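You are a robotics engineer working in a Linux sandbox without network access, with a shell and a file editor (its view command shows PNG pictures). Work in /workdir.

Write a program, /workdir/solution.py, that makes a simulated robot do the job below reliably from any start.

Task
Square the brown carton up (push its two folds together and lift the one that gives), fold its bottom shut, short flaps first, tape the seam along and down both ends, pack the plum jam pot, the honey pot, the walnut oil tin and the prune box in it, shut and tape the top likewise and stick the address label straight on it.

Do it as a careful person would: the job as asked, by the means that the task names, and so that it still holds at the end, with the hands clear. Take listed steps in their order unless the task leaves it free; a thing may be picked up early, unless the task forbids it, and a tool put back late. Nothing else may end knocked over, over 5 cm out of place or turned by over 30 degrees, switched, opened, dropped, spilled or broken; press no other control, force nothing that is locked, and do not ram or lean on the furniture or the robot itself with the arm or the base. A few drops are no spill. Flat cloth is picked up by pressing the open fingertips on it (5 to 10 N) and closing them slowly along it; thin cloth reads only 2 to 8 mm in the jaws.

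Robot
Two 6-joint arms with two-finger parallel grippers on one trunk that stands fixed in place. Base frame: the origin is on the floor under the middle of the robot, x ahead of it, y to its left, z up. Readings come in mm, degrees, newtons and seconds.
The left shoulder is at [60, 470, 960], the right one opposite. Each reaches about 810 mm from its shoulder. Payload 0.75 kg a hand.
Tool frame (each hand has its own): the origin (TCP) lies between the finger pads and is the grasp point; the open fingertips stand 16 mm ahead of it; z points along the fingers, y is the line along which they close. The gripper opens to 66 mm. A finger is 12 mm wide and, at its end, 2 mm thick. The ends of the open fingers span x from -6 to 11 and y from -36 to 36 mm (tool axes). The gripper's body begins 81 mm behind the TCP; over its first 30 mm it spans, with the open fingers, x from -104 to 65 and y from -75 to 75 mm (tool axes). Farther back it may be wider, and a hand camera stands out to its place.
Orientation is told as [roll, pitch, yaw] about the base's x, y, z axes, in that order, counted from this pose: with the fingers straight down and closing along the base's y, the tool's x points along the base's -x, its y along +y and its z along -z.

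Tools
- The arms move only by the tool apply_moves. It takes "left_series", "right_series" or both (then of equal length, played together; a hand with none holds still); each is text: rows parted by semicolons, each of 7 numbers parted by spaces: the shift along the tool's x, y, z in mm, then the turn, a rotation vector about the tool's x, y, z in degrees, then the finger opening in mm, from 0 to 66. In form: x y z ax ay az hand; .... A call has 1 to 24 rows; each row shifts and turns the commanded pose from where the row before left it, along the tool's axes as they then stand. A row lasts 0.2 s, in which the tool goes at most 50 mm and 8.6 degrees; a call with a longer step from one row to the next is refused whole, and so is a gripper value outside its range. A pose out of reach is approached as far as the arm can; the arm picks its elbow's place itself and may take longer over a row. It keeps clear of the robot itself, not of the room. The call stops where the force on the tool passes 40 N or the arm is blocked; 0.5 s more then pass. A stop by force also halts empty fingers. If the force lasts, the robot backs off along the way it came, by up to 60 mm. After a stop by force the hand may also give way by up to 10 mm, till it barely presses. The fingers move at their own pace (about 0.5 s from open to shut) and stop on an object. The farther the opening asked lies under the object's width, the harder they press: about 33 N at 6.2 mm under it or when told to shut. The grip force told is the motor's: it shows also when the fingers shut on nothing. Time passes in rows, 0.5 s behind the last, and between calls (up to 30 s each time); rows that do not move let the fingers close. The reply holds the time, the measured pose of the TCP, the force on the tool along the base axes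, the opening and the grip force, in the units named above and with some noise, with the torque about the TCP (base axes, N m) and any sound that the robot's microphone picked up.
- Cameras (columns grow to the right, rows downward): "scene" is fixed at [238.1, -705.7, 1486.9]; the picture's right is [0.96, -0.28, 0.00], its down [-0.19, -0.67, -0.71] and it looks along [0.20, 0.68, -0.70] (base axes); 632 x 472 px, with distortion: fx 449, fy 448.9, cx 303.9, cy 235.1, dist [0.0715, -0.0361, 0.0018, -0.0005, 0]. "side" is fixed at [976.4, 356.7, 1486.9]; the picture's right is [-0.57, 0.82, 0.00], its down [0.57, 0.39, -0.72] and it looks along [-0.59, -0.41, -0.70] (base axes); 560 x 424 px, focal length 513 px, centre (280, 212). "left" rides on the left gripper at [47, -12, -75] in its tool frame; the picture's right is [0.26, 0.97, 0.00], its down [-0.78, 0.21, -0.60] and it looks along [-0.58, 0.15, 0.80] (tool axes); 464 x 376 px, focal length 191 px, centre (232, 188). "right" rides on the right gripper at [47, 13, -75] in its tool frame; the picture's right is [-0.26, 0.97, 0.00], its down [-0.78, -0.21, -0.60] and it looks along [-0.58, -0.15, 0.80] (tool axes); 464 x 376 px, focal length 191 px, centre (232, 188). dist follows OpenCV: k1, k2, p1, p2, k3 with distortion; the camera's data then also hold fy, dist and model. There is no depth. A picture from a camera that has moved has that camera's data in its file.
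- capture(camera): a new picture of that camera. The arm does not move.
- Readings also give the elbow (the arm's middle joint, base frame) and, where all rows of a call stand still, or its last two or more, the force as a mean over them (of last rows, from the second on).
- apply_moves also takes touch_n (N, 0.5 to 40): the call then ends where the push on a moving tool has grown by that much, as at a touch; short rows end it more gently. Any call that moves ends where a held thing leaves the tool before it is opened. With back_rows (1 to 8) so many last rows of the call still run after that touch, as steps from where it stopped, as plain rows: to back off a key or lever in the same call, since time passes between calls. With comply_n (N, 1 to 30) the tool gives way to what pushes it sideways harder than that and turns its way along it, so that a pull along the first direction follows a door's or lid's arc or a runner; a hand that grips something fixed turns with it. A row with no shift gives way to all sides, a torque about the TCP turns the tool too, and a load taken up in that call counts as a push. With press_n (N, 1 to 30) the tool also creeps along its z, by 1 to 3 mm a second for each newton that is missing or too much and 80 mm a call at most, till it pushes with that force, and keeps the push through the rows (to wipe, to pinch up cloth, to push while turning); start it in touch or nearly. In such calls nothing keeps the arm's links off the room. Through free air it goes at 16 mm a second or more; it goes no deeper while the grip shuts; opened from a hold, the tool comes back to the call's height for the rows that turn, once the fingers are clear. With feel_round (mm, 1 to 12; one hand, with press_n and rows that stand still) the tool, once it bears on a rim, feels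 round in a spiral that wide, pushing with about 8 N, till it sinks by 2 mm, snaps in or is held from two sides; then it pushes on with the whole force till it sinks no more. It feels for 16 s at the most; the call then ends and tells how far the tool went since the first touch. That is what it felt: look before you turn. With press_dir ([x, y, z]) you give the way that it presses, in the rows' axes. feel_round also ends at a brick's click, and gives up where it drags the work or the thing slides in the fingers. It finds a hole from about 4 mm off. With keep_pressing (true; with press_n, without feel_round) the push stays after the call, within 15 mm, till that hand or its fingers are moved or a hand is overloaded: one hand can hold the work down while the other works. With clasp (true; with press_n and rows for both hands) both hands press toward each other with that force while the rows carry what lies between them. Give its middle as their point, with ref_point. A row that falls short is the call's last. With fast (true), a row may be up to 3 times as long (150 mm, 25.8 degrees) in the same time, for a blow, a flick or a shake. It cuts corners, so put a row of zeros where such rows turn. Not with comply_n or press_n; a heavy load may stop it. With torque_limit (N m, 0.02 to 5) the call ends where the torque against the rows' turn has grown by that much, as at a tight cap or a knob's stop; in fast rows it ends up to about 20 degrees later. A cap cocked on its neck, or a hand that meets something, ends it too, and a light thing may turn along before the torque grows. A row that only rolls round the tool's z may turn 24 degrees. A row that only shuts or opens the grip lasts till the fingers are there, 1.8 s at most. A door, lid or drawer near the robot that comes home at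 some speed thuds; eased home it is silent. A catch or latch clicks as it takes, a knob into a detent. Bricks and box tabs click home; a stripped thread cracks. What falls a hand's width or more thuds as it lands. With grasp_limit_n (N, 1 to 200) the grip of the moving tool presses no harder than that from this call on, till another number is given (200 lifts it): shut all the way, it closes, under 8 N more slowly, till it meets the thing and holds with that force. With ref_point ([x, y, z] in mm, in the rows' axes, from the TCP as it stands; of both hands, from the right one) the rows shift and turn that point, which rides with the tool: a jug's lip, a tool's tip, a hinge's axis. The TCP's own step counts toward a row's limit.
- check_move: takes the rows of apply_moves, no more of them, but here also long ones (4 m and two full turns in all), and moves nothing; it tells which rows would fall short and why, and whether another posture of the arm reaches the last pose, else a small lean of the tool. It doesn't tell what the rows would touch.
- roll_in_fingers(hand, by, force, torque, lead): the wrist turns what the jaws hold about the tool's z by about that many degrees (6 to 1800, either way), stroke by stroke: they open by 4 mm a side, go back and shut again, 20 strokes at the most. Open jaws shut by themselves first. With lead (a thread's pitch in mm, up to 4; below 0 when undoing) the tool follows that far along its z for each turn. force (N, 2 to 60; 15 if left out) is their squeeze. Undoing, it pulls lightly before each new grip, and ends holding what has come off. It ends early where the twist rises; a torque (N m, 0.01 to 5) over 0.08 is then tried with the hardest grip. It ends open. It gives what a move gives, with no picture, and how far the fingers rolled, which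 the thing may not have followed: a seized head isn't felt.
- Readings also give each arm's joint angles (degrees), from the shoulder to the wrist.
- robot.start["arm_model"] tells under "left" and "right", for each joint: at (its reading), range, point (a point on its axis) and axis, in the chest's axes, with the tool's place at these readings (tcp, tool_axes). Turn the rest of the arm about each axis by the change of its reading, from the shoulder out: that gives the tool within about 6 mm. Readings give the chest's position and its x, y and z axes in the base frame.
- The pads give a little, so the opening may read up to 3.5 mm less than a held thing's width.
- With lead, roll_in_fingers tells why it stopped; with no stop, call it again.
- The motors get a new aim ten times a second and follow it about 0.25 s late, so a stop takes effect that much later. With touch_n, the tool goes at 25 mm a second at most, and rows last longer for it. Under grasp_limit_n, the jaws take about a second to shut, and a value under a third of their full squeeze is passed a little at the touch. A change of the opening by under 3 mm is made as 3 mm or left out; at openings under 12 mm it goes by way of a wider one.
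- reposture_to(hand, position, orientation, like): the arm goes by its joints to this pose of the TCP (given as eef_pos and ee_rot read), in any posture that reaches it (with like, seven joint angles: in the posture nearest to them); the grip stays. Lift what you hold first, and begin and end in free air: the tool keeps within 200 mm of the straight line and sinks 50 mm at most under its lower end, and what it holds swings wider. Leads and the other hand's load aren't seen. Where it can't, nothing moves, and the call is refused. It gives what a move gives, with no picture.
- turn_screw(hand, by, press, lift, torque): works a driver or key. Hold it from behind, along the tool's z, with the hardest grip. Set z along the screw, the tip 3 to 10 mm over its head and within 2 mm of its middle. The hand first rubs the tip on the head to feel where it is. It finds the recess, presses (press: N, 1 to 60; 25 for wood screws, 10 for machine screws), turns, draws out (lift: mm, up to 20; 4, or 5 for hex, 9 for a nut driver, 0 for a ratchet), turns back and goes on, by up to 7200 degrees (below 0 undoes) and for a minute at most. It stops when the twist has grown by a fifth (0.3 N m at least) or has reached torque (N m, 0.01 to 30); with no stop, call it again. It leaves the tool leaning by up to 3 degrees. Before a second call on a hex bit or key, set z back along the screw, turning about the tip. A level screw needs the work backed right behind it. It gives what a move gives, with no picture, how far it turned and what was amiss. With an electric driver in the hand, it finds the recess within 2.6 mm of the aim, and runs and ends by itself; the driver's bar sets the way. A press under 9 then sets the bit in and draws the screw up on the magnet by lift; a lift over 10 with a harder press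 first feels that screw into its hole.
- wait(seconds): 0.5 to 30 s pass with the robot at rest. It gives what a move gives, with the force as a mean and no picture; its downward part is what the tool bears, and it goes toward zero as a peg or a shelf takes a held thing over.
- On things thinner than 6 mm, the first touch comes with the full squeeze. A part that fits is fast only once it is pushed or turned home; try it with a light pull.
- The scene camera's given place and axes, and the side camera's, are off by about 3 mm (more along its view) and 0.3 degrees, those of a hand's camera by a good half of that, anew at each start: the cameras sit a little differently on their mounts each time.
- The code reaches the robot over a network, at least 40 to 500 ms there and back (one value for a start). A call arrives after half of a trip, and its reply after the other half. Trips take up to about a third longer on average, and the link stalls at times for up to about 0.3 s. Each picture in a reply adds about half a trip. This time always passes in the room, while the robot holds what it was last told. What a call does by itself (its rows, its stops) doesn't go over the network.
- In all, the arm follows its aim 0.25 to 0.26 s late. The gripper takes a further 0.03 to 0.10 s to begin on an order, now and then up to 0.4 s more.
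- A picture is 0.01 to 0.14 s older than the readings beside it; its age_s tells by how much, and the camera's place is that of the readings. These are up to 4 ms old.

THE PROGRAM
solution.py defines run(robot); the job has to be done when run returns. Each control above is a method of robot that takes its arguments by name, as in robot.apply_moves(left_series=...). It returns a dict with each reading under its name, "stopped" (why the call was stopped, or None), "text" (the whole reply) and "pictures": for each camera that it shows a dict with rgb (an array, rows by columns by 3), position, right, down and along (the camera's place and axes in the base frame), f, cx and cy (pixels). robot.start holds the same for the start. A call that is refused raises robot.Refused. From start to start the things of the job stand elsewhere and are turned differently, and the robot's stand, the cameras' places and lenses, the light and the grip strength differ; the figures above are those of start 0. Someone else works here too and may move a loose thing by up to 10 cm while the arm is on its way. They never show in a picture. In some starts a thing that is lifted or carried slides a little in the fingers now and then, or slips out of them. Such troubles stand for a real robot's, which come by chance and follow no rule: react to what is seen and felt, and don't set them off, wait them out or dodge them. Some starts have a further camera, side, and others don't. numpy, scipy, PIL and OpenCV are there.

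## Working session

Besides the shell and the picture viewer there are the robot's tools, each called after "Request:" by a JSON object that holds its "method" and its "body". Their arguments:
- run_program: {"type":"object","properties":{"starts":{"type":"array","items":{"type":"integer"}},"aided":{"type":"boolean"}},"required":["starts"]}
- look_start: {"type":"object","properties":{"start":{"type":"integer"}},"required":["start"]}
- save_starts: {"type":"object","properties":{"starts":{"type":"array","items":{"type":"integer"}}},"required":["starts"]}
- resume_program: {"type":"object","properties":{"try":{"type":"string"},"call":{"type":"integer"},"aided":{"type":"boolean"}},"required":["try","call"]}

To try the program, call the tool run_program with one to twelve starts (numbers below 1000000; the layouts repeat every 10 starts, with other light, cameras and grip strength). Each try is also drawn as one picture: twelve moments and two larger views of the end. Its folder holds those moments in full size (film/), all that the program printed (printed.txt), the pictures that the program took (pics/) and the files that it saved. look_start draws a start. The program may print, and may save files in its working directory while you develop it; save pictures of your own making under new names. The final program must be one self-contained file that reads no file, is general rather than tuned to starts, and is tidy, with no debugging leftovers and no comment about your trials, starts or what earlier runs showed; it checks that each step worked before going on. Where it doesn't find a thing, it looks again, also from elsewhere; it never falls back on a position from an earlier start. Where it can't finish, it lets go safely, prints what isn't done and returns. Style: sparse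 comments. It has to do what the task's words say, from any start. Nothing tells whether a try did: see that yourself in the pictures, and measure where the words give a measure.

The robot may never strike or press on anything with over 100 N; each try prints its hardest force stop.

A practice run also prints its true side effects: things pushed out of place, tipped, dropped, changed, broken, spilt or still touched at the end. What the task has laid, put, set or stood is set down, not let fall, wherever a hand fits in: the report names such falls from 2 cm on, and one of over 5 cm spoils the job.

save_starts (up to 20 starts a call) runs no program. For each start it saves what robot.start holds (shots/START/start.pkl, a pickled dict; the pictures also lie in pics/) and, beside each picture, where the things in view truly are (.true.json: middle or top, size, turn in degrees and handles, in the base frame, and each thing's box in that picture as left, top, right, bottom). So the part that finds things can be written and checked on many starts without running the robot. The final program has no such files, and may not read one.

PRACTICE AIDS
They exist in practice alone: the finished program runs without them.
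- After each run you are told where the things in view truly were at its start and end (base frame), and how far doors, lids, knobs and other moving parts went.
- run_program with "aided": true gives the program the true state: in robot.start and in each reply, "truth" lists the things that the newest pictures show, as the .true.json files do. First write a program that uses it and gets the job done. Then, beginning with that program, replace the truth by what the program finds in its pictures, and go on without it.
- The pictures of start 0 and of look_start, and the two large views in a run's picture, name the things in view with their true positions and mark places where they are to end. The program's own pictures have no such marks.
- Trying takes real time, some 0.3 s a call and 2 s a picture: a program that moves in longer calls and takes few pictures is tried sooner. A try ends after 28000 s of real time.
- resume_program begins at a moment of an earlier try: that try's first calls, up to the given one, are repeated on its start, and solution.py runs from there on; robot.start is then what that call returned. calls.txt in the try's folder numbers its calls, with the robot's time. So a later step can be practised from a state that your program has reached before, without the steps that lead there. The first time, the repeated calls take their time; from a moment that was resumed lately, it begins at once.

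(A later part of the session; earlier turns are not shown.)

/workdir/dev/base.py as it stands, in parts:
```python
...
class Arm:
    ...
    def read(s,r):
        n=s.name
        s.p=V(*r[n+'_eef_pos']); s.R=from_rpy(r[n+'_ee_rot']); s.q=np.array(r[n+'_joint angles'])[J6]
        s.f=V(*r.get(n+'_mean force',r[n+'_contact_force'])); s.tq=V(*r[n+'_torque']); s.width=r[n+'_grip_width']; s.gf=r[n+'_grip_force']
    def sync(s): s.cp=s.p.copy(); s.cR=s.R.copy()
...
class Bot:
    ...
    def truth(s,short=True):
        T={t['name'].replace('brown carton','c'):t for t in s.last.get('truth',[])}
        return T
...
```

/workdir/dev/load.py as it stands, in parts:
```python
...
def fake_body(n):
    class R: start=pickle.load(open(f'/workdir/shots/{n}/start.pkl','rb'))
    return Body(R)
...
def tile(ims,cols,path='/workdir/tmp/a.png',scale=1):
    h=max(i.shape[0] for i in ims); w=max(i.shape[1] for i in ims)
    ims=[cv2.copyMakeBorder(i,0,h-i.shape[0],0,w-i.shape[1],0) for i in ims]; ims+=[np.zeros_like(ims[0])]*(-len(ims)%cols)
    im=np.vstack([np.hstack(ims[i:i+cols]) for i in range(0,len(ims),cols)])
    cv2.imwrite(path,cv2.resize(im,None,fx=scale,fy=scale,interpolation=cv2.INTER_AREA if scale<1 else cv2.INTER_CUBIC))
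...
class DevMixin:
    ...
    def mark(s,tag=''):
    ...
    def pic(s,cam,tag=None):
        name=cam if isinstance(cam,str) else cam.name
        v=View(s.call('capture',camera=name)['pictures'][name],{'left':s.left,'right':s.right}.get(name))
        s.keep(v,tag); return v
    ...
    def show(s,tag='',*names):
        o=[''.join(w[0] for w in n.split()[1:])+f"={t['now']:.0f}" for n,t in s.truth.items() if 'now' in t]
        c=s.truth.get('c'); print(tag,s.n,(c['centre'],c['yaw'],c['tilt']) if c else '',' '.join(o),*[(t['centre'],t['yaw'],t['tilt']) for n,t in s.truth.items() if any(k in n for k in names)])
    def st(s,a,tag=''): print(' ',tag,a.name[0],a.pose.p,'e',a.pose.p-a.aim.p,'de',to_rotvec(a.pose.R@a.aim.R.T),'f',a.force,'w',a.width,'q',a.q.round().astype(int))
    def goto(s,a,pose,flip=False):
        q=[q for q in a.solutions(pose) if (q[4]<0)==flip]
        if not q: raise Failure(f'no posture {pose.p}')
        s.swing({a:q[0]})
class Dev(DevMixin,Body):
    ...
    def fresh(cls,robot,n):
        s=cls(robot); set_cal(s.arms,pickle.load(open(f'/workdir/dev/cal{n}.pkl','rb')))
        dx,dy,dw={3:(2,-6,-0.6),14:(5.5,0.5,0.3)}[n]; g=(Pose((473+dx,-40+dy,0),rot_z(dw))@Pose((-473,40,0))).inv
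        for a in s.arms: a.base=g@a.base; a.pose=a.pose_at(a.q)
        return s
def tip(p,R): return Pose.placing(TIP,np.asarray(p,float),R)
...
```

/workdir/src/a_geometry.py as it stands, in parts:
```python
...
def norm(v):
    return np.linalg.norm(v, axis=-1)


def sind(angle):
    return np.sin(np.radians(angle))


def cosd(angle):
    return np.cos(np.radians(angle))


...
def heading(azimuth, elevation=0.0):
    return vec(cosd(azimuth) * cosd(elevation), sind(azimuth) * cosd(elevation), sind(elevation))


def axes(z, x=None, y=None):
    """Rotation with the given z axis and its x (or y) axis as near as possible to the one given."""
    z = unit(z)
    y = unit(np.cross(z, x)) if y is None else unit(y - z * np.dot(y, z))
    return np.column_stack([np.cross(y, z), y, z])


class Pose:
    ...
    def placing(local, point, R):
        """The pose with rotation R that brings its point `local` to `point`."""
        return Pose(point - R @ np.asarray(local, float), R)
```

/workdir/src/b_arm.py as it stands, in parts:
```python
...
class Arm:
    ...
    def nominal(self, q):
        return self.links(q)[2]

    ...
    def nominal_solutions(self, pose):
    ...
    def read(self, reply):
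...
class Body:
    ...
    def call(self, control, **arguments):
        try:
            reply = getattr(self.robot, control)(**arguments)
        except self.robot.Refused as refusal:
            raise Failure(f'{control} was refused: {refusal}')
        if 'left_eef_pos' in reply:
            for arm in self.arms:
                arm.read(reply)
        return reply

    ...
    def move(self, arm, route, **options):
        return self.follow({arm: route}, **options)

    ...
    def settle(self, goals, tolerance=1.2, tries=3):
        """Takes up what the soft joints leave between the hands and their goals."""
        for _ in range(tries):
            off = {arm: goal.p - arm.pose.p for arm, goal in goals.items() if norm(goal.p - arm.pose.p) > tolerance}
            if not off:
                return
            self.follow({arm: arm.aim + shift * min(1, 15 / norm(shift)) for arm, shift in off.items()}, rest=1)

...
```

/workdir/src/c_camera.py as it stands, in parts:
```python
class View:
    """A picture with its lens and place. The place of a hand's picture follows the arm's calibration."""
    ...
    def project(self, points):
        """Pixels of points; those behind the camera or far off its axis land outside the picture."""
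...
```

Request:
{"method": "run_program", "body": {"starts": [3], "aided": true}}

```text
start 3: the program ran to its end; ended at 40 s after 25 calls; force stops 0; side effects: pk carton back is still touched; picture: runs/016_start3/film.png
truly, at the start (base frame, mm): brown carton middle [473.0, 35.0, 742.0], turned -90.0 degrees; plum jam pot middle [407.0, 255.0, 771.0], turned -152.0 degrees; brown carton inside top [428.0, 35.0, 818.0], turned -90.0 degrees; honey pot middle [384.0, 364.0, 771.0], turned 133.0 degrees; walnut oil tin middle [505.0, 248.0, 770.0], turned 145.0 degrees; prune box middle [498.0, 345.0, 760.0], turned 54.0 degrees; address label middle [410.0, -340.0, 815.0], turned -90.0 degrees; brown carton back bottom flap middle [384.0, -115.0, 751.0], turned to 0.0 degrees (shut 90.0, open 0.0); brown carton left bottom flap middle [388.0, 70.0, 748.0], turned to 0.0 degrees (shut 90.0, open 0.0); brown carton right bottom flap middle [388.0, -150.0, 744.0], turned to -0.0 degrees (shut 90.0, open 0.0); brown carton front bottom flap middle [384.0, 35.0, 742.0], turned to 0.0 degrees (shut 90.0, open 0.0); brown carton left wall middle [473.0, 70.0, 748.0], turned to 2.0 degrees (shut 90.0, open 0.0); brown carton back wall middle [473.0, -115.0, 751.0], turned to 178.0 degrees (shut 90.0, open 0.0); brown carton right wall middle [473.0, -150.0, 744.0], turned to 2.0 degrees (shut 90.0, open 0.0); brown carton left top flap middle [558.0, 70.0, 748.0], turned to 0.0 degrees (shut 90.0, open 0.0); red tape gun middle [677.0, 211.0, 769.0], turned -90.0 degrees
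truly, at the end (base frame, mm): brown carton middle [481.0, 39.0, 742.0], turned -82.0 degrees; plum jam pot middle [407.0, 255.0, 771.0], turned -152.0 degrees; brown carton inside top [437.0, 32.0, 818.0], turned -82.0 degrees; honey pot middle [384.0, 364.0, 771.0], turned 133.0 degrees; walnut oil tin middle [505.0, 248.0, 770.0], turned 145.0 degrees; prune box middle [498.0, 345.0, 760.0], turned 54.0 degrees; address label middle [410.0, -340.0, 815.0], turned -90.0 degrees; brown carton left wall middle [476.0, 73.0, 748.0], turned to 2.0 degrees (shut 90.0, open 0.0); brown carton back bottom flap middle [418.0, -122.0, 765.0], turned to -21.5 degrees (shut 90.0, open 0.0); brown carton back wall middle [503.0, -110.0, 751.0], turned to 178.0 degrees (shut 90.0, open 0.0); brown carton front bottom flap middle [393.0, 25.0, 742.0], turned to 0.2 degrees (shut 90.0, open 0.0); brown carton front top flap middle [569.0, 52.0, 743.0], turned to 1.3 degrees (shut 90.0, open 0.0); brown carton right bottom flap middle [424.0, -157.0, 744.0], turned to -0.0 degrees (shut 90.0, open 0.0); brown carton left bottom flap middle [392.0, 61.0, 748.0], turned to 0.0 degrees (shut 90.0, open 0.0); brown carton left top flap middle [560.0, 86.0, 749.0], turned to -1.2 degrees (shut 90.0, open 0.0); brown carton right wall middle [508.0, -145.0, 744.0], turned to 2.0 degrees (shut 90.0, open 0.0)
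truly, parts that move: brown carton back bottom flap turns from 90 (shut) to 0 (open) degrees: 0 at the start, -49.8 to 0 on the way, -21.5 at the end; brown carton left bottom flap turns from 90 (shut) to 0 (open) degrees: 0 at the start, 0 to 0 on the way, 0 at the end; brown carton right bottom flap turns from 90 (shut) to 0 (open) degrees: -0 at the start, -0 to -0 on the way, -0 at the end; brown carton front bottom flap turns from 90 (shut) to 0 (open) degrees: 0 at the start, 0 to 0.2 on the way, 0.2 at the end; brown carton left wall turns from 90 (shut) to 0 (open) degrees: 2 at the start, 2 to 2 on the way, 2 at the end; brown carton back wall turns from 90 (shut) to 0 (open) degrees: 178 at the start, 178 to 178 on the way, 178 at the end; brown carton right wall turns from 90 (shut) to 0 (open) degrees: 2 at the start, 2 to 2 on the way, 2 at the end; brown carton left top flap turns from 90 (shut) to 0 (open) degrees: 0 at the start, -1.2 to 0 on the way, -1.2 at the end
[[ 0.   0.6  0.8]
 [ 1.  -0.   0. ]
 [ 0.   0.8 -0.6]]
   l [470.8 -21.2 766.6] e [ 5.6 -2.4 14.4] de [-0.6 -0.9 -0.1] f [-5.5  6.8 12.4] w 0.0 q [  48   59   53   10   47 -140]
[475.8 -27.5 752.5]
hold 6 ([476.0, 31.0, 742.0], -90.0, 0) lw=2 bw=178 fbf=0 ftf=0 lbf=0 ltf=0 bbf=0 rw=2 btf=0
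   r [ 343.3 -133.2  780.2] e [1.3 3.  5.2] de [ 0.8 -0.4 -0.2] f [ 0.2 -0.3  2.4] w 66.0 q [  70   36  118  -88   47 -122]
[ 335.2 -130.2  743.5]
[ 350.8 -132.6  742.2]
under 14 ([476.0, 31.0, 742.0], -90.0, 0) bbf=0 rbf=-0 lw=2 bw=178 fbf=0 ftf=0 lbf=0 rw=2 ltf=0
[ 354.1 -133.6  754.7] [ -0.6   1.4 -11. ]
a14 16 ([476.0, 30.0, 742.0], -90.0, 0) bbf=-8 rbf=-0 lw=2 bw=178 fbf=0 ftf=0 lbf=0 rw=2 ltf=0
[ 363.5 -135.4  775.9] [ -4.1  -0.9 -14.4]
a40 18 ([478.0, 31.0, 743.0], -89.0, 1) bbf=-22 rbf=-0 lw=2 bw=178 fbf=0 ftf=1 lbf=0 ltf=-1 rw=2
[ 389.2 -133.5  794.5] [ -4.3  -1.2 -11.9]
a70 20 ([485.0, 38.0, 743.0], -86.0, 2) bbf=-37 rbf=-0 lw=2 bw=178 fbf=0 ftf=2 lbf=0 ltf=-1 rw=2
[ 413.7 -132.1  805.7] [-8.1 -6.5 -3.2]
a90 22 ([487.0, 43.0, 743.0], -82.0, 2) bbf=-50 lw=2 rbf=-0 bw=178 fbf=0 ftf=2 lbf=0 ltf=-1 rw=2
released 24 ([481.0, 39.0, 742.0], -82.0, 0) lw=2 bbf=-22 bw=178 fbf=0 ftf=1 rbf=-0 lbf=0 ltf=-1 rw=2
MARK turned 25
```

```bash
cd /workdir; cat runs/016*/printed.txt; python dev/mont.py 016 4 0.8
```

```text
[[ 0.   0.6  0.8]
 [ 1.  -0.   0. ]
 [ 0.   0.8 -0.6]]
   l [470.8 -21.2 766.6] e [ 5.6 -2.4 14.4] de [-0.6 -0.9 -0.1] f [-5.5  6.8 12.4] w 0.0 q [  48   59   53   10   47 -140]
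[475.8 -27.5 752.5]
hold 6 ([476.0, 31.0, 742.0], -90.0, 0) lw=2 bw=178 fbf=0 ftf=0 lbf=0 ltf=0 bbf=0 rw=2 btf=0
   r [ 343.3 -133.2  780.2] e [1.3 3.  5.2] de [ 0.8 -0.4 -0.2] f [ 0.2 -0.3  2.4] w 66.0 q [  70   36  118  -88   47 -122]
[ 335.2 -130.2  743.5]
[ 350.8 -132.6  742.2]
under 14 ([476.0, 31.0, 742.0], -90.0, 0) bbf=0 rbf=-0 lw=2 bw=178 fbf=0 ftf=0 lbf=0 rw=2 ltf=0
[ 354.1 -133.6  754.7] [ -0.6   1.4 -11. ]
a14 16 ([476.0, 30.0, 742.0], -90.0, 0) bbf=-8 rbf=-0 lw=2 bw=178 fbf=0 ftf=0 lbf=0 rw=2 ltf=0
[ 363.5 -135.4  775.9] [ -4.1  -0.9 -14.4]
a40 18 ([478.0, 31.0, 743.0], -89.0, 1) bbf=-22 rbf=-0 lw=2 bw=178 fbf=0 ftf=1 lbf=0 ltf=-1 rw=2
[ 389.2 -133.5  794.5] [ -4.3  -1.2 -11.9]
a70 20 ([485.0, 38.0, 743.0], -86.0, 2) bbf=-37 rbf=-0 lw=2 bw=178 fbf=0 ftf=2 lbf=0 ltf=-1 rw=2
[ 413.7 -132.1  805.7] [-8.1 -6.5 -3.2]
a90 22 ([487.0, 43.0, 743.0], -82.0, 2) bbf=-50 lw=2 rbf=-0 bw=178 fbf=0 ftf=2 lbf=0 ltf=-1 rw=2
released 24 ([481.0, 39.0, 742.0], -82.0, 0) lw=2 bbf=-22 bw=178 fbf=0 ftf=1 rbf=-0 lbf=0 ltf=-1 rw=2
MARK turned 25
8
```

View /workdir/tmp/a.png

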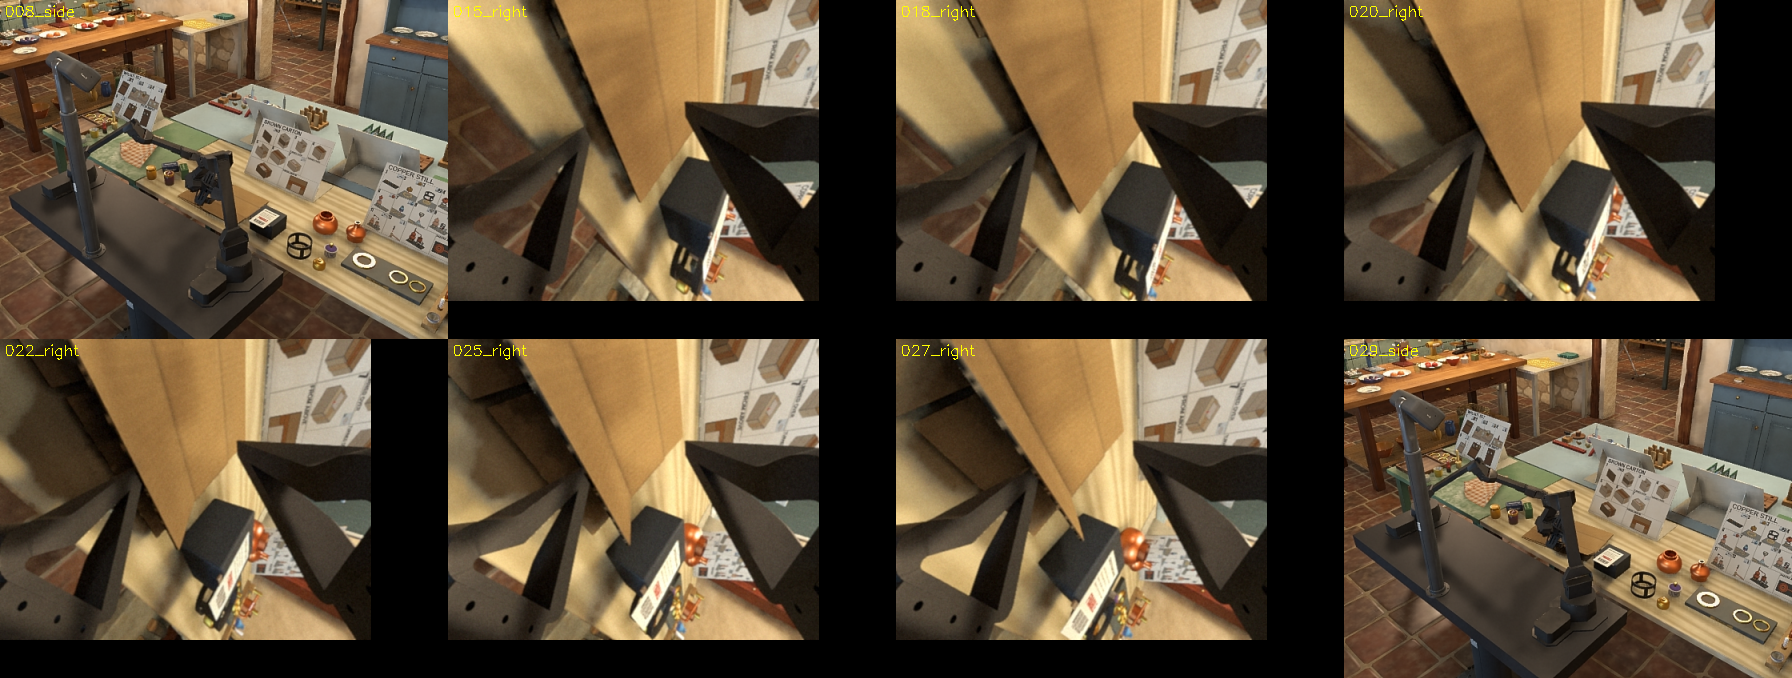

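```bash
cd /workdir; cat > solution.py <<'E'
exec(open('/workdir/dev/load.py').read())
def run(robot):
    b=Dev.fresh(robot,3); L=b.left; R=b.right
    def snap(t,cam='side'): b.pic(cam); b.show(t)
    RH=axes(heading(80,-55),x=-X); hold=vec(500,-70,752)
    RS=axes(heading(0,-38),x=-Y)
    low=vec(2.5,34,16) if (RS@Y)[2]<0 else vec(2.5,-34,16)
    def sp(x,z,y=-80): return Pose.placing(low,vec(x,y,z),RS)
    b.goto(R,tip(hold+80*Z,RH)); b.move(R,(tip(hold+10*Z,RH),0),rest=2); b.move(R,tip(hold-22*Z-6*X,RH),speed=5,rest=2); b.st(R); print(R.pose@TIP); snap('hold')
    b.goto(L,sp(320,860))
    c=b.truth['c']['centre']; dx=c[0]-473
    b.move(L,sp(332,760),speed=15); b.move(L,sp(335+dx,744),speed=5,rest=1); b.settle({L:sp(335+dx,744)}); b.st(L); print(L.pose@low)
    b.move(L,L.aim+18*X,speed=4,rest=2); print(L.pose@low); snap('under',L)
    b.move(L,[sp(dx+422.5-66*cosd(a),752+68*sind(a)) for a in (3,8,14,22,30,40,50,58)],speed=5,rest=1); print(L.pose@low,L.force); snap('a58',L)
    b.move(L,L.aim-70*X,speed=15,rest=2); snap('released',L)
    RC=axes(heading(0,-45),x=-Y)
    def ch(x,z,y=-65): return tip(vec(x,y,z),RC)
    b.move(L,(ch(320,790),0)); b.move(L,[ch(335+dx,756),ch(365+dx,756)],speed=10)
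    b.move(L,[ch(dx+422.5-58*cosd(a),752+58*sind(a)) for a in (10,25,40,55,70,85,100,112)],speed=6,rest=1); print(L.pose@TIP,L.force); snap('a100')
    b.move(L,L.aim-60*X,speed=15,rest=2); snap('released'); b.mark('turned')
E
```

```text
(no output)
```

Request:
{"method": "run_program", "body": {"starts": [3], "aided": true}}

```text
start 3: the program crashed; ended at 6 s after 4 calls; force stops 0; side effects: pk carton back is still touched; picture: runs/017_start3/film.png
truly, at the start (base frame, mm): brown carton middle [473.0, 35.0, 742.0], turned -90.0 degrees; plum jam pot middle [407.0, 255.0, 771.0], turned -152.0 degrees; brown carton inside top [428.0, 35.0, 818.0], turned -90.0 degrees; honey pot middle [384.0, 364.0, 771.0], turned 133.0 degrees; walnut oil tin middle [505.0, 248.0, 770.0], turned 145.0 degrees; prune box middle [498.0, 345.0, 760.0], turned 54.0 degrees; address label middle [410.0, -340.0, 815.0], turned -90.0 degrees; brown carton back bottom flap middle [384.0, -115.0, 751.0], turned to 0.0 degrees (shut 90.0, open 0.0); brown carton left bottom flap middle [388.0, 70.0, 748.0], turned to 0.0 degrees (shut 90.0, open 0.0); brown carton right bottom flap middle [388.0, -150.0, 744.0], turned to -0.0 degrees (shut 90.0, open 0.0); brown carton front bottom flap middle [384.0, 35.0, 742.0], turned to 0.0 degrees (shut 90.0, open 0.0); brown carton left wall middle [473.0, 70.0, 748.0], turned to 2.0 degrees (shut 90.0, open 0.0); brown carton back wall middle [473.0, -115.0, 751.0], turned to 178.0 degrees (shut 90.0, open 0.0); brown carton right wall middle [473.0, -150.0, 744.0], turned to 2.0 degrees (shut 90.0, open 0.0); brown carton left top flap middle [558.0, 70.0, 748.0], turned to 0.0 degrees (shut 90.0, open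 0.0); red tape gun middle [677.0, 211.0, 769.0], turned -90.0 degrees
truly, at the end (base frame, mm): brown carton middle [476.0, 39.0, 742.0], turned -90.0 degrees; plum jam pot middle [407.0, 255.0, 771.0], turned -152.0 degrees; brown carton inside top [431.0, 39.0, 818.0], turned -90.0 degrees; honey pot middle [384.0, 364.0, 771.0], turned 133.0 degrees; walnut oil tin middle [505.0, 248.0, 770.0], turned 145.0 degrees; prune box middle [498.0, 345.0, 760.0], turned 54.0 degrees; address label middle [410.0, -340.0, 815.0], turned -90.0 degrees; brown carton back wall middle [476.0, -111.0, 751.0], turned to 178.0 degrees (shut 90.0, open 0.0); brown carton back top flap middle [565.0, -111.0, 751.0], turned to 0.0 degrees (shut 90.0, open 0.0); brown carton right wall middle [476.0, -147.0, 744.0], turned to 2.0 degrees (shut 90.0, open 0.0); brown carton right top flap middle [561.0, -146.0, 744.0], turned to 0.0 degrees (shut 90.0, open 0.0); brown carton back bottom flap middle [387.0, -111.0, 751.0], turned to 0.0 degrees (shut 90.0, open 0.0); brown carton front top flap middle [565.0, 39.0, 742.0], turned to 0.1 degrees (shut 90.0, open 0.0); brown carton right bottom flap middle [391.0, -146.0, 744.0], turned to -0.0 degrees (shut 90.0, open 0.0); brown carton left wall middle [476.0, 74.0, 748.0], turned to 2.0 degrees (shut 90.0, open 0.0); brown carton left top flap middle [561.0, 74.0, 748.0], turned to 0.0 degrees (shut 90.0, open 0.0)
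truly, parts that move: brown carton back bottom flap turns from 90 (shut) to 0 (open) degrees: 0 at the start, 0 to 0 on the way, 0 at the end; brown carton left bottom flap turns from 90 (shut) to 0 (open) degrees: 0 at the start, 0 to 0 on the way, 0 at the end; brown carton right bottom flap turns from 90 (shut) to 0 (open) degrees: -0 at the start, -0 to -0 on the way, -0 at the end; brown carton front bottom flap turns from 90 (shut) to 0 (open) degrees: 0 at the start, 0 to 0 on the way, 0 at the end; brown carton left wall turns from 90 (shut) to 0 (open) degrees: 2 at the start, 2 to 2 on the way, 2 at the end; brown carton back wall turns from 90 (shut) to 0 (open) degrees: 178 at the start, 178 to 178 on the way, 178 at the end; brown carton right wall turns from 90 (shut) to 0 (open) degrees: 2 at the start, 2 to 2 on the way, 2 at the end; brown carton left top flap turns from 90 (shut) to 0 (open) degrees: 0 at the start, 0 to 0 on the way, 0 at the end
   r [503.  -73.9 765.2] e [ 8.1  5.3 21.9] de [ 2.  -0.7 -0.8] f [-4.3 -6.  18.8] w 0.0 q [34 49 79 50 33  0]
[502.3 -64.3 752.2]
hold 4 ([476.0, 39.0, 742.0], -90.0, 0) bw=178 btf=0 rw=2 rtf=0 bbf=0 ftf=0 rbf=-0 lw=2 ltf=0
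Traceback (most recent call last):
  File "solution.py", line 10, in run
    b.goto(L,sp(320,860))
    ~~~~~~^^^^^^^^^^^^^^^
  File "<string>", line 79, in goto
<run_path>.Failure: no posture [328.3 -77.5 896.6]
```

```bash
cd /workdir; cat > dev/dry.py <<'E'
# kinematic dry run of solution.py: python dev/dry.py [start]
import sys,os,runpy
exec(open('/workdir/dev/load.py').read())
class Fake:
    class Refused(Exception): pass
    def __init__(s,n):
        s.start=pickle.load(open(f'/workdir/shots/{n}/start.pkl','rb')); s.truth=json.load(open(f'/workdir/shots/{n}/pics/000_scene.true.json'))['things']
    def reply(s,**k):
        b=sys._getframe(2).f_locals['self']; r=dict(stopped=None,text='',t=0,truth=s.truth)
        for a in b.arms:
            P=a.nominal(a.aim_q); r.update({a.name+'_eef_pos':P.p,a.name+'_ee_rot':Rotation.from_matrix(P.R@DOWN).as_euler('xyz',degrees=True),a.name+'_joint angles':np.insert(a.aim_q,2,0),a.name+'_contact_force':[0,0,0],a.name+'_grip_width':a.grip})
        return r
    def apply_moves(s,**k):
        for key,v in k.items():
            if key.endswith('series'):
                for row in v.split(';'):
                    x=np.array(row.split(),float); assert norm(x[:3])<=50 and norm(x[3:6])<=8.6,(key,x)
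        return s.reply()
    def wait(s,**k): return s.reply()
    def reposture_to(s,**k):
        b=sys._getframe(1).f_locals['self']; a=[a for a in b.arms if a.name==k['hand']][0]; a.aim_q=np.delete(k['like'],2); return s.reply()
    def capture(s,camera): return dict(pictures={camera:s.start['pictures'].get(camera,s.start['pictures']['scene'])},truth=s.truth)
os.makedirs('/workdir/tmp/dry',exist_ok=True); os.chdir('/workdir/tmp/dry')
import io,contextlib
with contextlib.redirect_stdout(io.StringIO() if '-v' not in sys.argv else sys.stdout) as o:
    runpy.run_path('/workdir/solution.py')['run'](Fake(int(sys.argv[1]) if len(sys.argv)>1 else 3))
print('dry ok')
E
cat > tmp/t.py <<'E'
exec(open('/workdir/dev/load.py').read())
b=fake_body(3); L=b.left
for az in (0,-15,-30):
  for x in (Y,-Y):
    print(az,x,L.nominal_solutions(Pose((340,-80,780),axes(heading(az,-38),x=x))))
E
python tmp/t.py
```

```text
0 [0. 1. 0.] [array([ 77.4,  64. ,  52.8, -58.4,  64.5,  15.1]), array([  77.4,   64. ,   52.8,  121.6,  -64.5, -164.9])]
0 [-0. -1. -0.] [array([  77.4,   64. ,   52.8,  -58.4,   64.5, -164.9]), array([ 77.4,  64. ,  52.8, 121.6, -64.5,  15.1])]
-15 [0. 1. 0.] [array([ 75.9,  55.9,  69.9, -68.3,  47.8,  26.5]), array([  75.9,   55.9,   69.9,  111.7,  -47.8, -153.5])]
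-15 [-0. -1. -0.] [array([  75.9,   55.9,   69.9,  -68.3,   47.8, -153.5]), array([ 75.9,  55.9,  69.9, 111.7, -47.8,  26.5])]
-30 [0. 1. 0.] [array([ 73. ,  50.7,  81.3, -82.4,  32.9,  40.5]), array([  73. ,   50.7,   81.3,   97.6,  -32.9, -139.5])]
-30 [-0. -1. -0.] [array([  73. ,   50.7,   81.3,  -82.4,   32.9, -139.5]), array([ 73. ,  50.7,  81.3,  97.6, -32.9,  40.5])]
```

```bash
cd /workdir; sed -i 's/RS=axes(heading(0,-38),x=-Y)/RS=axes(heading(-10,-38),x=heading(-100))/; s/RC=axes(heading(0,-45),x=-Y)/RC=axes(heading(-12,-45),x=heading(-102))/' solution.py; python dev/dry.py
```

```text
Traceback (most recent call last):
  File "/workdir/dev/dry.py", line 26, in <module>
    runpy.run_path('/workdir/solution.py')['run'](Fake(int(sys.argv[1]) if len(sys.argv)>1 else 3))
    ~~~~~~~~~~~~~~~~~~~~~~~~~~~~~~~~~~~~~~~~~~~~~^^^^^^^^^^^^^^^^^^^^^^^^^^^^^^^^^^^^^^^^^^^^^^^^^^
  File "/workdir/solution.py", line 10, in run
    b.goto(L,sp(320,860))
    ~~~~~~^^^^^^^^^^^^^^^
  File "<string>", line 79, in goto
<run_path>.Failure: no posture [328.6 -79.  896.6]
```

Request:
{"method": "run_program", "body": {"starts": [3], "aided": true}}

```text
start 3: the program crashed; ended at 7 s after 4 calls; force stops 0; side effects: pk carton back is still touched; picture: runs/018_start3/film.png
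truly, at the start (base frame, mm): brown carton middle [473.0, 35.0, 742.0], turned -90.0 degrees; plum jam pot middle [407.0, 255.0, 771.0], turned -152.0 degrees; brown carton inside top [428.0, 35.0, 818.0], turned -90.0 degrees; honey pot middle [384.0, 364.0, 771.0], turned 133.0 degrees; walnut oil tin middle [505.0, 248.0, 770.0], turned 145.0 degrees; prune box middle [498.0, 345.0, 760.0], turned 54.0 degrees; address label middle [410.0, -340.0, 815.0], turned -90.0 degrees; brown carton back bottom flap middle [384.0, -115.0, 751.0], turned to 0.0 degrees (shut 90.0, open 0.0); brown carton left bottom flap middle [388.0, 70.0, 748.0], turned to 0.0 degrees (shut 90.0, open 0.0); brown carton right bottom flap middle [388.0, -150.0, 744.0], turned to -0.0 degrees (shut 90.0, open 0.0); brown carton front bottom flap middle [384.0, 35.0, 742.0], turned to 0.0 degrees (shut 90.0, open 0.0); brown carton left wall middle [473.0, 70.0, 748.0], turned to 2.0 degrees (shut 90.0, open 0.0); brown carton back wall middle [473.0, -115.0, 751.0], turned to 178.0 degrees (shut 90.0, open 0.0); brown carton right wall middle [473.0, -150.0, 744.0], turned to 2.0 degrees (shut 90.0, open 0.0); brown carton left top flap middle [558.0, 70.0, 748.0], turned to 0.0 degrees (shut 90.0, open 0.0); red tape gun middle [677.0, 211.0, 769.0], turned -90.0 degrees
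truly, at the end (base frame, mm): brown carton middle [476.0, 39.0, 742.0], turned -90.0 degrees; plum jam pot middle [407.0, 255.0, 771.0], turned -152.0 degrees; brown carton inside top [431.0, 39.0, 818.0], turned -90.0 degrees; honey pot middle [384.0, 364.0, 771.0], turned 133.0 degrees; walnut oil tin middle [505.0, 248.0, 770.0], turned 145.0 degrees; prune box middle [498.0, 345.0, 760.0], turned 54.0 degrees; address label middle [410.0, -340.0, 815.0], turned -90.0 degrees; brown carton back wall middle [476.0, -111.0, 751.0], turned to 178.0 degrees (shut 90.0, open 0.0); brown carton back top flap middle [565.0, -111.0, 751.0], turned to 0.0 degrees (shut 90.0, open 0.0); brown carton right wall middle [476.0, -147.0, 744.0], turned to 2.0 degrees (shut 90.0, open 0.0); brown carton right top flap middle [561.0, -146.0, 744.0], turned to 0.0 degrees (shut 90.0, open 0.0); brown carton back bottom flap middle [387.0, -111.0, 751.0], turned to 0.0 degrees (shut 90.0, open 0.0); brown carton front top flap middle [564.0, 39.0, 742.0], turned to 0.1 degrees (shut 90.0, open 0.0); brown carton right bottom flap middle [391.0, -146.0, 744.0], turned to -0.0 degrees (shut 90.0, open 0.0); brown carton left wall middle [476.0, 74.0, 748.0], turned to 2.0 degrees (shut 90.0, open 0.0); brown carton left top flap middle [561.0, 74.0, 748.0], turned to 0.0 degrees (shut 90.0, open 0.0)
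truly, parts that move: brown carton back bottom flap turns from 90 (shut) to 0 (open) degrees: 0 at the start, 0 to 0 on the way, 0 at the end; brown carton left bottom flap turns from 90 (shut) to 0 (open) degrees: 0 at the start, 0 to 0 on the way, 0 at the end; brown carton right bottom flap turns from 90 (shut) to 0 (open) degrees: -0 at the start, -0 to -0 on the way, -0 at the end; brown carton front bottom flap turns from 90 (shut) to 0 (open) degrees: 0 at the start, 0 to 0 on the way, 0 at the end; brown carton left wall turns from 90 (shut) to 0 (open) degrees: 2 at the start, 2 to 2 on the way, 2 at the end; brown carton back wall turns from 90 (shut) to 0 (open) degrees: 178 at the start, 178 to 178 on the way, 178 at the end; brown carton right wall turns from 90 (shut) to 0 (open) degrees: 2 at the start, 2 to 2 on the way, 2 at the end; brown carton left top flap turns from 90 (shut) to 0 (open) degrees: 0 at the start, 0 to 0 on the way, 0 at the end
   r [502.6 -73.8 765.6] e [ 7.7  5.4 22.3] de [ 2.2 -0.7 -0.8] f [-5.9 -7.1 19.3] w 0.0 q [34 49 79 50 33 -1]
[502.  -64.1 752.6]
hold 4 ([476.0, 39.0, 742.0], -90.0, 0) bw=178 btf=0 rw=2 rtf=0 bbf=0 ftf=0 rbf=-0 lw=2 ltf=0
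Traceback (most recent call last):
  File "solution.py", line 10, in run
    b.goto(L,sp(320,860))
    ~~~~~~^^^^^^^^^^^^^^^
  File "<string>", line 79, in goto
<run_path>.Failure: no posture [328.6 -79.  896.6]
```

```bash
cd /workdir; sed -i 's/b.goto(L,sp(320,860))/b.goto(L,sp(320,860).turned(-25*Z,vec(320,-80,860)))/; s/b.move(L,sp(332,760),speed=15)/b.move(L,sp(330,765),speed=15)/' solution.py; python dev/dry.py
```

```text
Traceback (most recent call last):
  File "/workdir/dev/dry.py", line 26, in <module>
    runpy.run_path('/workdir/solution.py')['run'](Fake(int(sys.argv[1]) if len(sys.argv)>1 else 3))
    ~~~~~~~~~~~~~~~~~~~~~~~~~~~~~~~~~~~~~~~~~~~~~^^^^^^^^^^^^^^^^^^^^^^^^^^^^^^^^^^^^^^^^^^^^^^^^^^
  File "/workdir/solution.py", line 10, in run
    b.goto(L,sp(320,860).turned(-25*Z,vec(320,-80,860)))
    ~~~~~~^^^^^^^^^^^^^^^^^^^^^^^^^^^^^^^^^^^^^^^^^^^^^^
  File "<string>", line 79, in goto
<run_path>.Failure: no posture [328.3 -82.7 896.6]
```

```bash
cd /workdir; cat > tmp/t.py <<'E'
exec(open('/workdir/dev/load.py').read())
b=fake_body(3); L=b.left
for z in (780,900):
 for az in (10,0,-15,-30):
    print(z,az,L.nominal_solutions(Pose((340,-80,z),axes(heading(az,-38),x=heading(az-90)))))
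E
python tmp/t.py
```

```text
780 10 [array([  77.8,   72.8,   34.5,  -53.7,   77.8, -167.5]), array([ 77.8,  72.8,  34.5, 126.3, -77.8,  12.5])]
780 0 [array([  77.4,   64. ,   52.8,  -58.4,   64.5, -164.9]), array([ 77.4,  64. ,  52.8, 121.6, -64.5,  15.1])]
780 -15 [array([  75.9,   55.9,   69.9,  -68.3,   47.8, -162.8]), array([ 75.9,  55.9,  69.9, 111.7, -47.8,  17.2])]
780 -30 [array([  73. ,   50.7,   81.3,  -82.4,   32.9, -159.1]), array([ 73. ,  50.7,  81.3,  97.6, -32.9,  20.9])]
900 10 [array([  77.8,   61.5,   33.9,  -52.2,   85. , -177.1]), array([ 77.8,  61.5,  33.9, 127.8, -85. ,   2.9])]
900 0 [array([  77.4,   52. ,   52.5,  -54.3,   71.4, -175.9]), array([ 77.4,  52. ,  52.5, 125.7, -71.4,   4.1])]
900 -15 [array([  75.9,   43. ,   69.7,  -58.6,   53.8, -178. ]), array([ 75.9,  43. ,  69.7, 121.4, -53.8,   2. ])]
900 -30 [array([ 73. ,  36.9,  81.1, -63.1,  37.1, 177.5]), array([ 73. ,  36.9,  81.1, 116.9, -37.1,  -2.5])]
```

```bash
cd /workdir; sed -i 's/RS=axes(heading(-10,-38),x=heading(-100))/RS=axes(heading(0,-38),x=Y)/; s/RC=axes(heading(-12,-45),x=heading(-102))/RC=axes(heading(-12,-45),x=heading(78))/; s/sp(320,860).turned(-25\*Z,vec(320,-80,860))/sp(320,860)/' solution.py; python dev/dry.py
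```

```text
dry ok
```

Request:
{"method": "run_program", "body": {"starts": [3], "aided": true}}

```text
start 3: the program ran to its end; ended at 36 s after 22 calls; force stops 1, the hardest at 40 N; side effects: none; picture: runs/019_start3/film.png
truly, at the start (base frame, mm): brown carton middle [473.0, 35.0, 742.0], turned -90.0 degrees; plum jam pot middle [407.0, 255.0, 771.0], turned -152.0 degrees; brown carton inside top [428.0, 35.0, 818.0], turned -90.0 degrees; honey pot middle [384.0, 364.0, 771.0], turned 133.0 degrees; walnut oil tin middle [505.0, 248.0, 770.0], turned 145.0 degrees; prune box middle [498.0, 345.0, 760.0], turned 54.0 degrees; address label middle [410.0, -340.0, 815.0], turned -90.0 degrees; brown carton back bottom flap middle [384.0, -115.0, 751.0], turned to 0.0 degrees (shut 90.0, open 0.0); brown carton left bottom flap middle [388.0, 70.0, 748.0], turned to 0.0 degrees (shut 90.0, open 0.0); brown carton right bottom flap middle [388.0, -150.0, 744.0], turned to -0.0 degrees (shut 90.0, open 0.0); brown carton front bottom flap middle [384.0, 35.0, 742.0], turned to 0.0 degrees (shut 90.0, open 0.0); brown carton left wall middle [473.0, 70.0, 748.0], turned to 2.0 degrees (shut 90.0, open 0.0); brown carton back wall middle [473.0, -115.0, 751.0], turned to 178.0 degrees (shut 90.0, open 0.0); brown carton right wall middle [473.0, -150.0, 744.0], turned to 2.0 degrees (shut 90.0, open 0.0); brown carton left top flap middle [558.0, 70.0, 748.0], turned to 0.0 degrees (shut 90.0, open 0.0); red tape gun middle [677.0, 211.0, 769.0], turned -90.0 degrees
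truly, at the end (base frame, mm): plum jam pot middle [407.0, 255.0, 771.0], turned -152.0 degrees; brown carton inside top [507.0, 37.0, 820.0], turned -97.0 degrees; honey pot middle [384.0, 364.0, 771.0], turned 133.0 degrees; walnut oil tin middle [505.0, 248.0, 770.0], turned 145.0 degrees; prune box middle [498.0, 345.0, 760.0], turned 54.0 degrees; address label middle [410.0, -340.0, 815.0], turned -90.0 degrees; brown carton back wall middle [533.0, -116.0, 750.0], turned to 178.0 degrees (shut 90.0, open 0.0); brown carton back bottom flap middle [447.0, -106.0, 761.0], turned to -16.4 degrees (shut 90.0, open 0.0); brown carton right wall middle [529.0, -151.0, 743.0], turned to 2.0 degrees (shut 90.0, open 0.0); brown carton right bottom flap middle [445.0, -141.0, 743.0], turned to 0.2 degrees (shut 90.0, open 0.0); brown carton back top flap middle [622.0, -127.0, 751.0], turned to -1.2 degrees (shut 90.0, open 0.0); brown carton front bottom flap middle [463.0, 43.0, 743.0], turned to 0.1 degrees (shut 90.0, open 0.0); brown carton right top flap middle [613.0, -161.0, 744.0], turned to 1.2 degrees (shut 90.0, open 0.0); brown carton left wall middle [556.0, 67.0, 750.0], turned to 2.0 degrees (shut 90.0, open 0.0); brown carton left bottom flap middle [471.0, 77.0, 750.0], turned to -0.0 degrees (shut 90.0, open 0.0); brown carton front top flap middle [640.0, 22.0, 744.0], turned to 1.3 degrees (shut 90.0, open 0.0)
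truly, parts that move: brown carton back bottom flap turns from 90 (shut) to 0 (open) degrees: 0 at the start, -38.6 to 0 on the way, -16.4 at the end; brown carton left bottom flap turns from 90 (shut) to 0 (open) degrees: 0 at the start, 0 to 0 on the way, -0 at the end; brown carton right bottom flap turns from 90 (shut) to 0 (open) degrees: -0 at the start, -0 to 0.2 on the way, 0.2 at the end; brown carton front bottom flap turns from 90 (shut) to 0 (open) degrees: 0 at the start, 0 to 0.1 on the way, 0.1 at the end; brown carton left wall turns from 90 (shut) to 0 (open) degrees: 2 at the start, 2 to 2 on the way, 2 at the end; brown carton back wall turns from 90 (shut) to 0 (open) degrees: 178 at the start, 178 to 178 on the way, 178 at the end; brown carton right wall turns from 90 (shut) to 0 (open) degrees: 2 at the start, 2 to 2 on the way, 2 at the end; brown carton left top flap turns from 90 (shut) to 0 (open) degrees: 0 at the start, -2.8 to 0 on the way, -1.4 at the end
   r [502.6 -73.8 765.6] e [ 7.7  5.4 22.3] de [ 2.2 -0.7 -0.8] f [-5.9 -7.1 19.3] w 0.0 q [34 49 79 50 33 -1]
[502.  -64.1 752.6]
hold 4 ([476.0, 39.0, 742.0], -90.0, 0) bw=178 btf=0 rw=2 rtf=0 bbf=0 ftf=0 rbf=-0 lw=2 ltf=0
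   l [347.1 -82.8 779.9] e [ 4.   1.4 -2.7] de [ 0.6 -0.4  0.2] f [ 2.5 -5.8 -0.3] w 66.0 q [ 77  67  47 -61  68  11]
[339.  -79.9 743.3]
[352.8 -79.8 743.6]
under 11  bw=178 bbf=-0 btf=0 rbf=-0 rw=2 rtf=0 ftf=0 fbf=0 lw=2 ltf=0
[361.3 -84.6 771.7] [ -3.7  -7.2 -13.6]
a58 13  bw=178 bbf=-17 btf=-2 rw=2 rbf=-0 rtf=2 ftf=2 fbf=0 lw=2 ltf=-2
  >> 14 stopped in row 3 (left hand): the force on the tool passed its limit at 40 N (the readings are from after the stop); the commanded pose is now the measured one ['stopped in row 3 (left hand): the force on the tool passed its limit at 40 N (the readings are from after the stop); the commanded pose is now the mea']
released 15  bw=178 bbf=-11 btf=-2 rw=2 rbf=-0 rtf=2 ftf=3 fbf=0 lw=2 ltf=-2
[427.2 -80.4 809. ] [-13.3  17.1   2.6]
a100 19  bw=178 bbf=-39 rw=2 rbf=-0 btf=-3 rtf=3 fbf=0 lw=2 ftf=3 lbf=-0
  >> 20 stopped in row 4 (left hand): the held thing left the tool; the commanded pose is now the measured one ['stopped in row 4 (left hand): the held thing left the tool; the commanded pose is now the measured one']
released 21  bw=178 bbf=-16 rw=2 rbf=0 btf=-1 fbf=0 rtf=1 lw=2 lbf=-0 ftf=1
MARK turned 22
```

View /workdir/runs/019_start3/film.png

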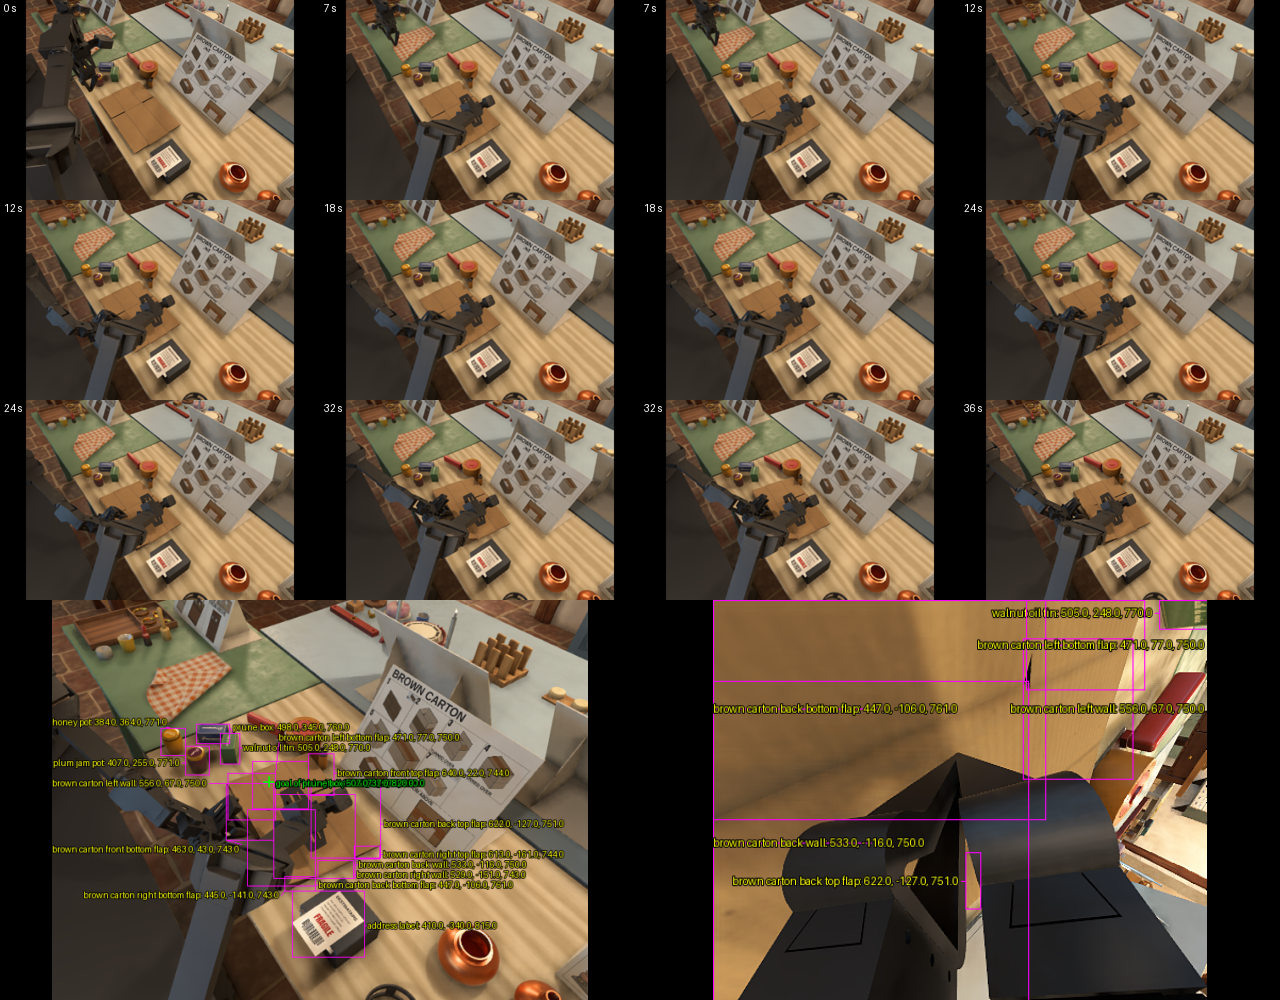

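```bash
cd /workdir
cat > tmp/t.py <<'E'
exec(open('/workdir/dev/load.py').read())
ims=[]
for n,c in ((3,'side'),(0,'side'),(14,'side'),(14,'scene')):
    s=pickle.load(open(f'shots/{n}/start.pkl','rb')); v=View(s['pictures'][c]); im=v.rgb[:,:,::-1].copy()
    for x,col in ((-100,(255,0,0)),(0,(0,255,0)),(100,(0,0,255))):
        for z in range(830,1400,50):
            u=v.project(vec(x,0,z)); cv2.circle(im,tuple(int(a) for a in u),2,col,-1)
    for y in range(-500,501,50):
        u=v.project(vec(170,y,830)); cv2.circle(im,tuple(int(a) for a in u),2,(0,255,255),-1)
    ims.append(im)
tile(ims,2,scale=1.2)
E
python tmp/t.py
```

```text
(no output)
```

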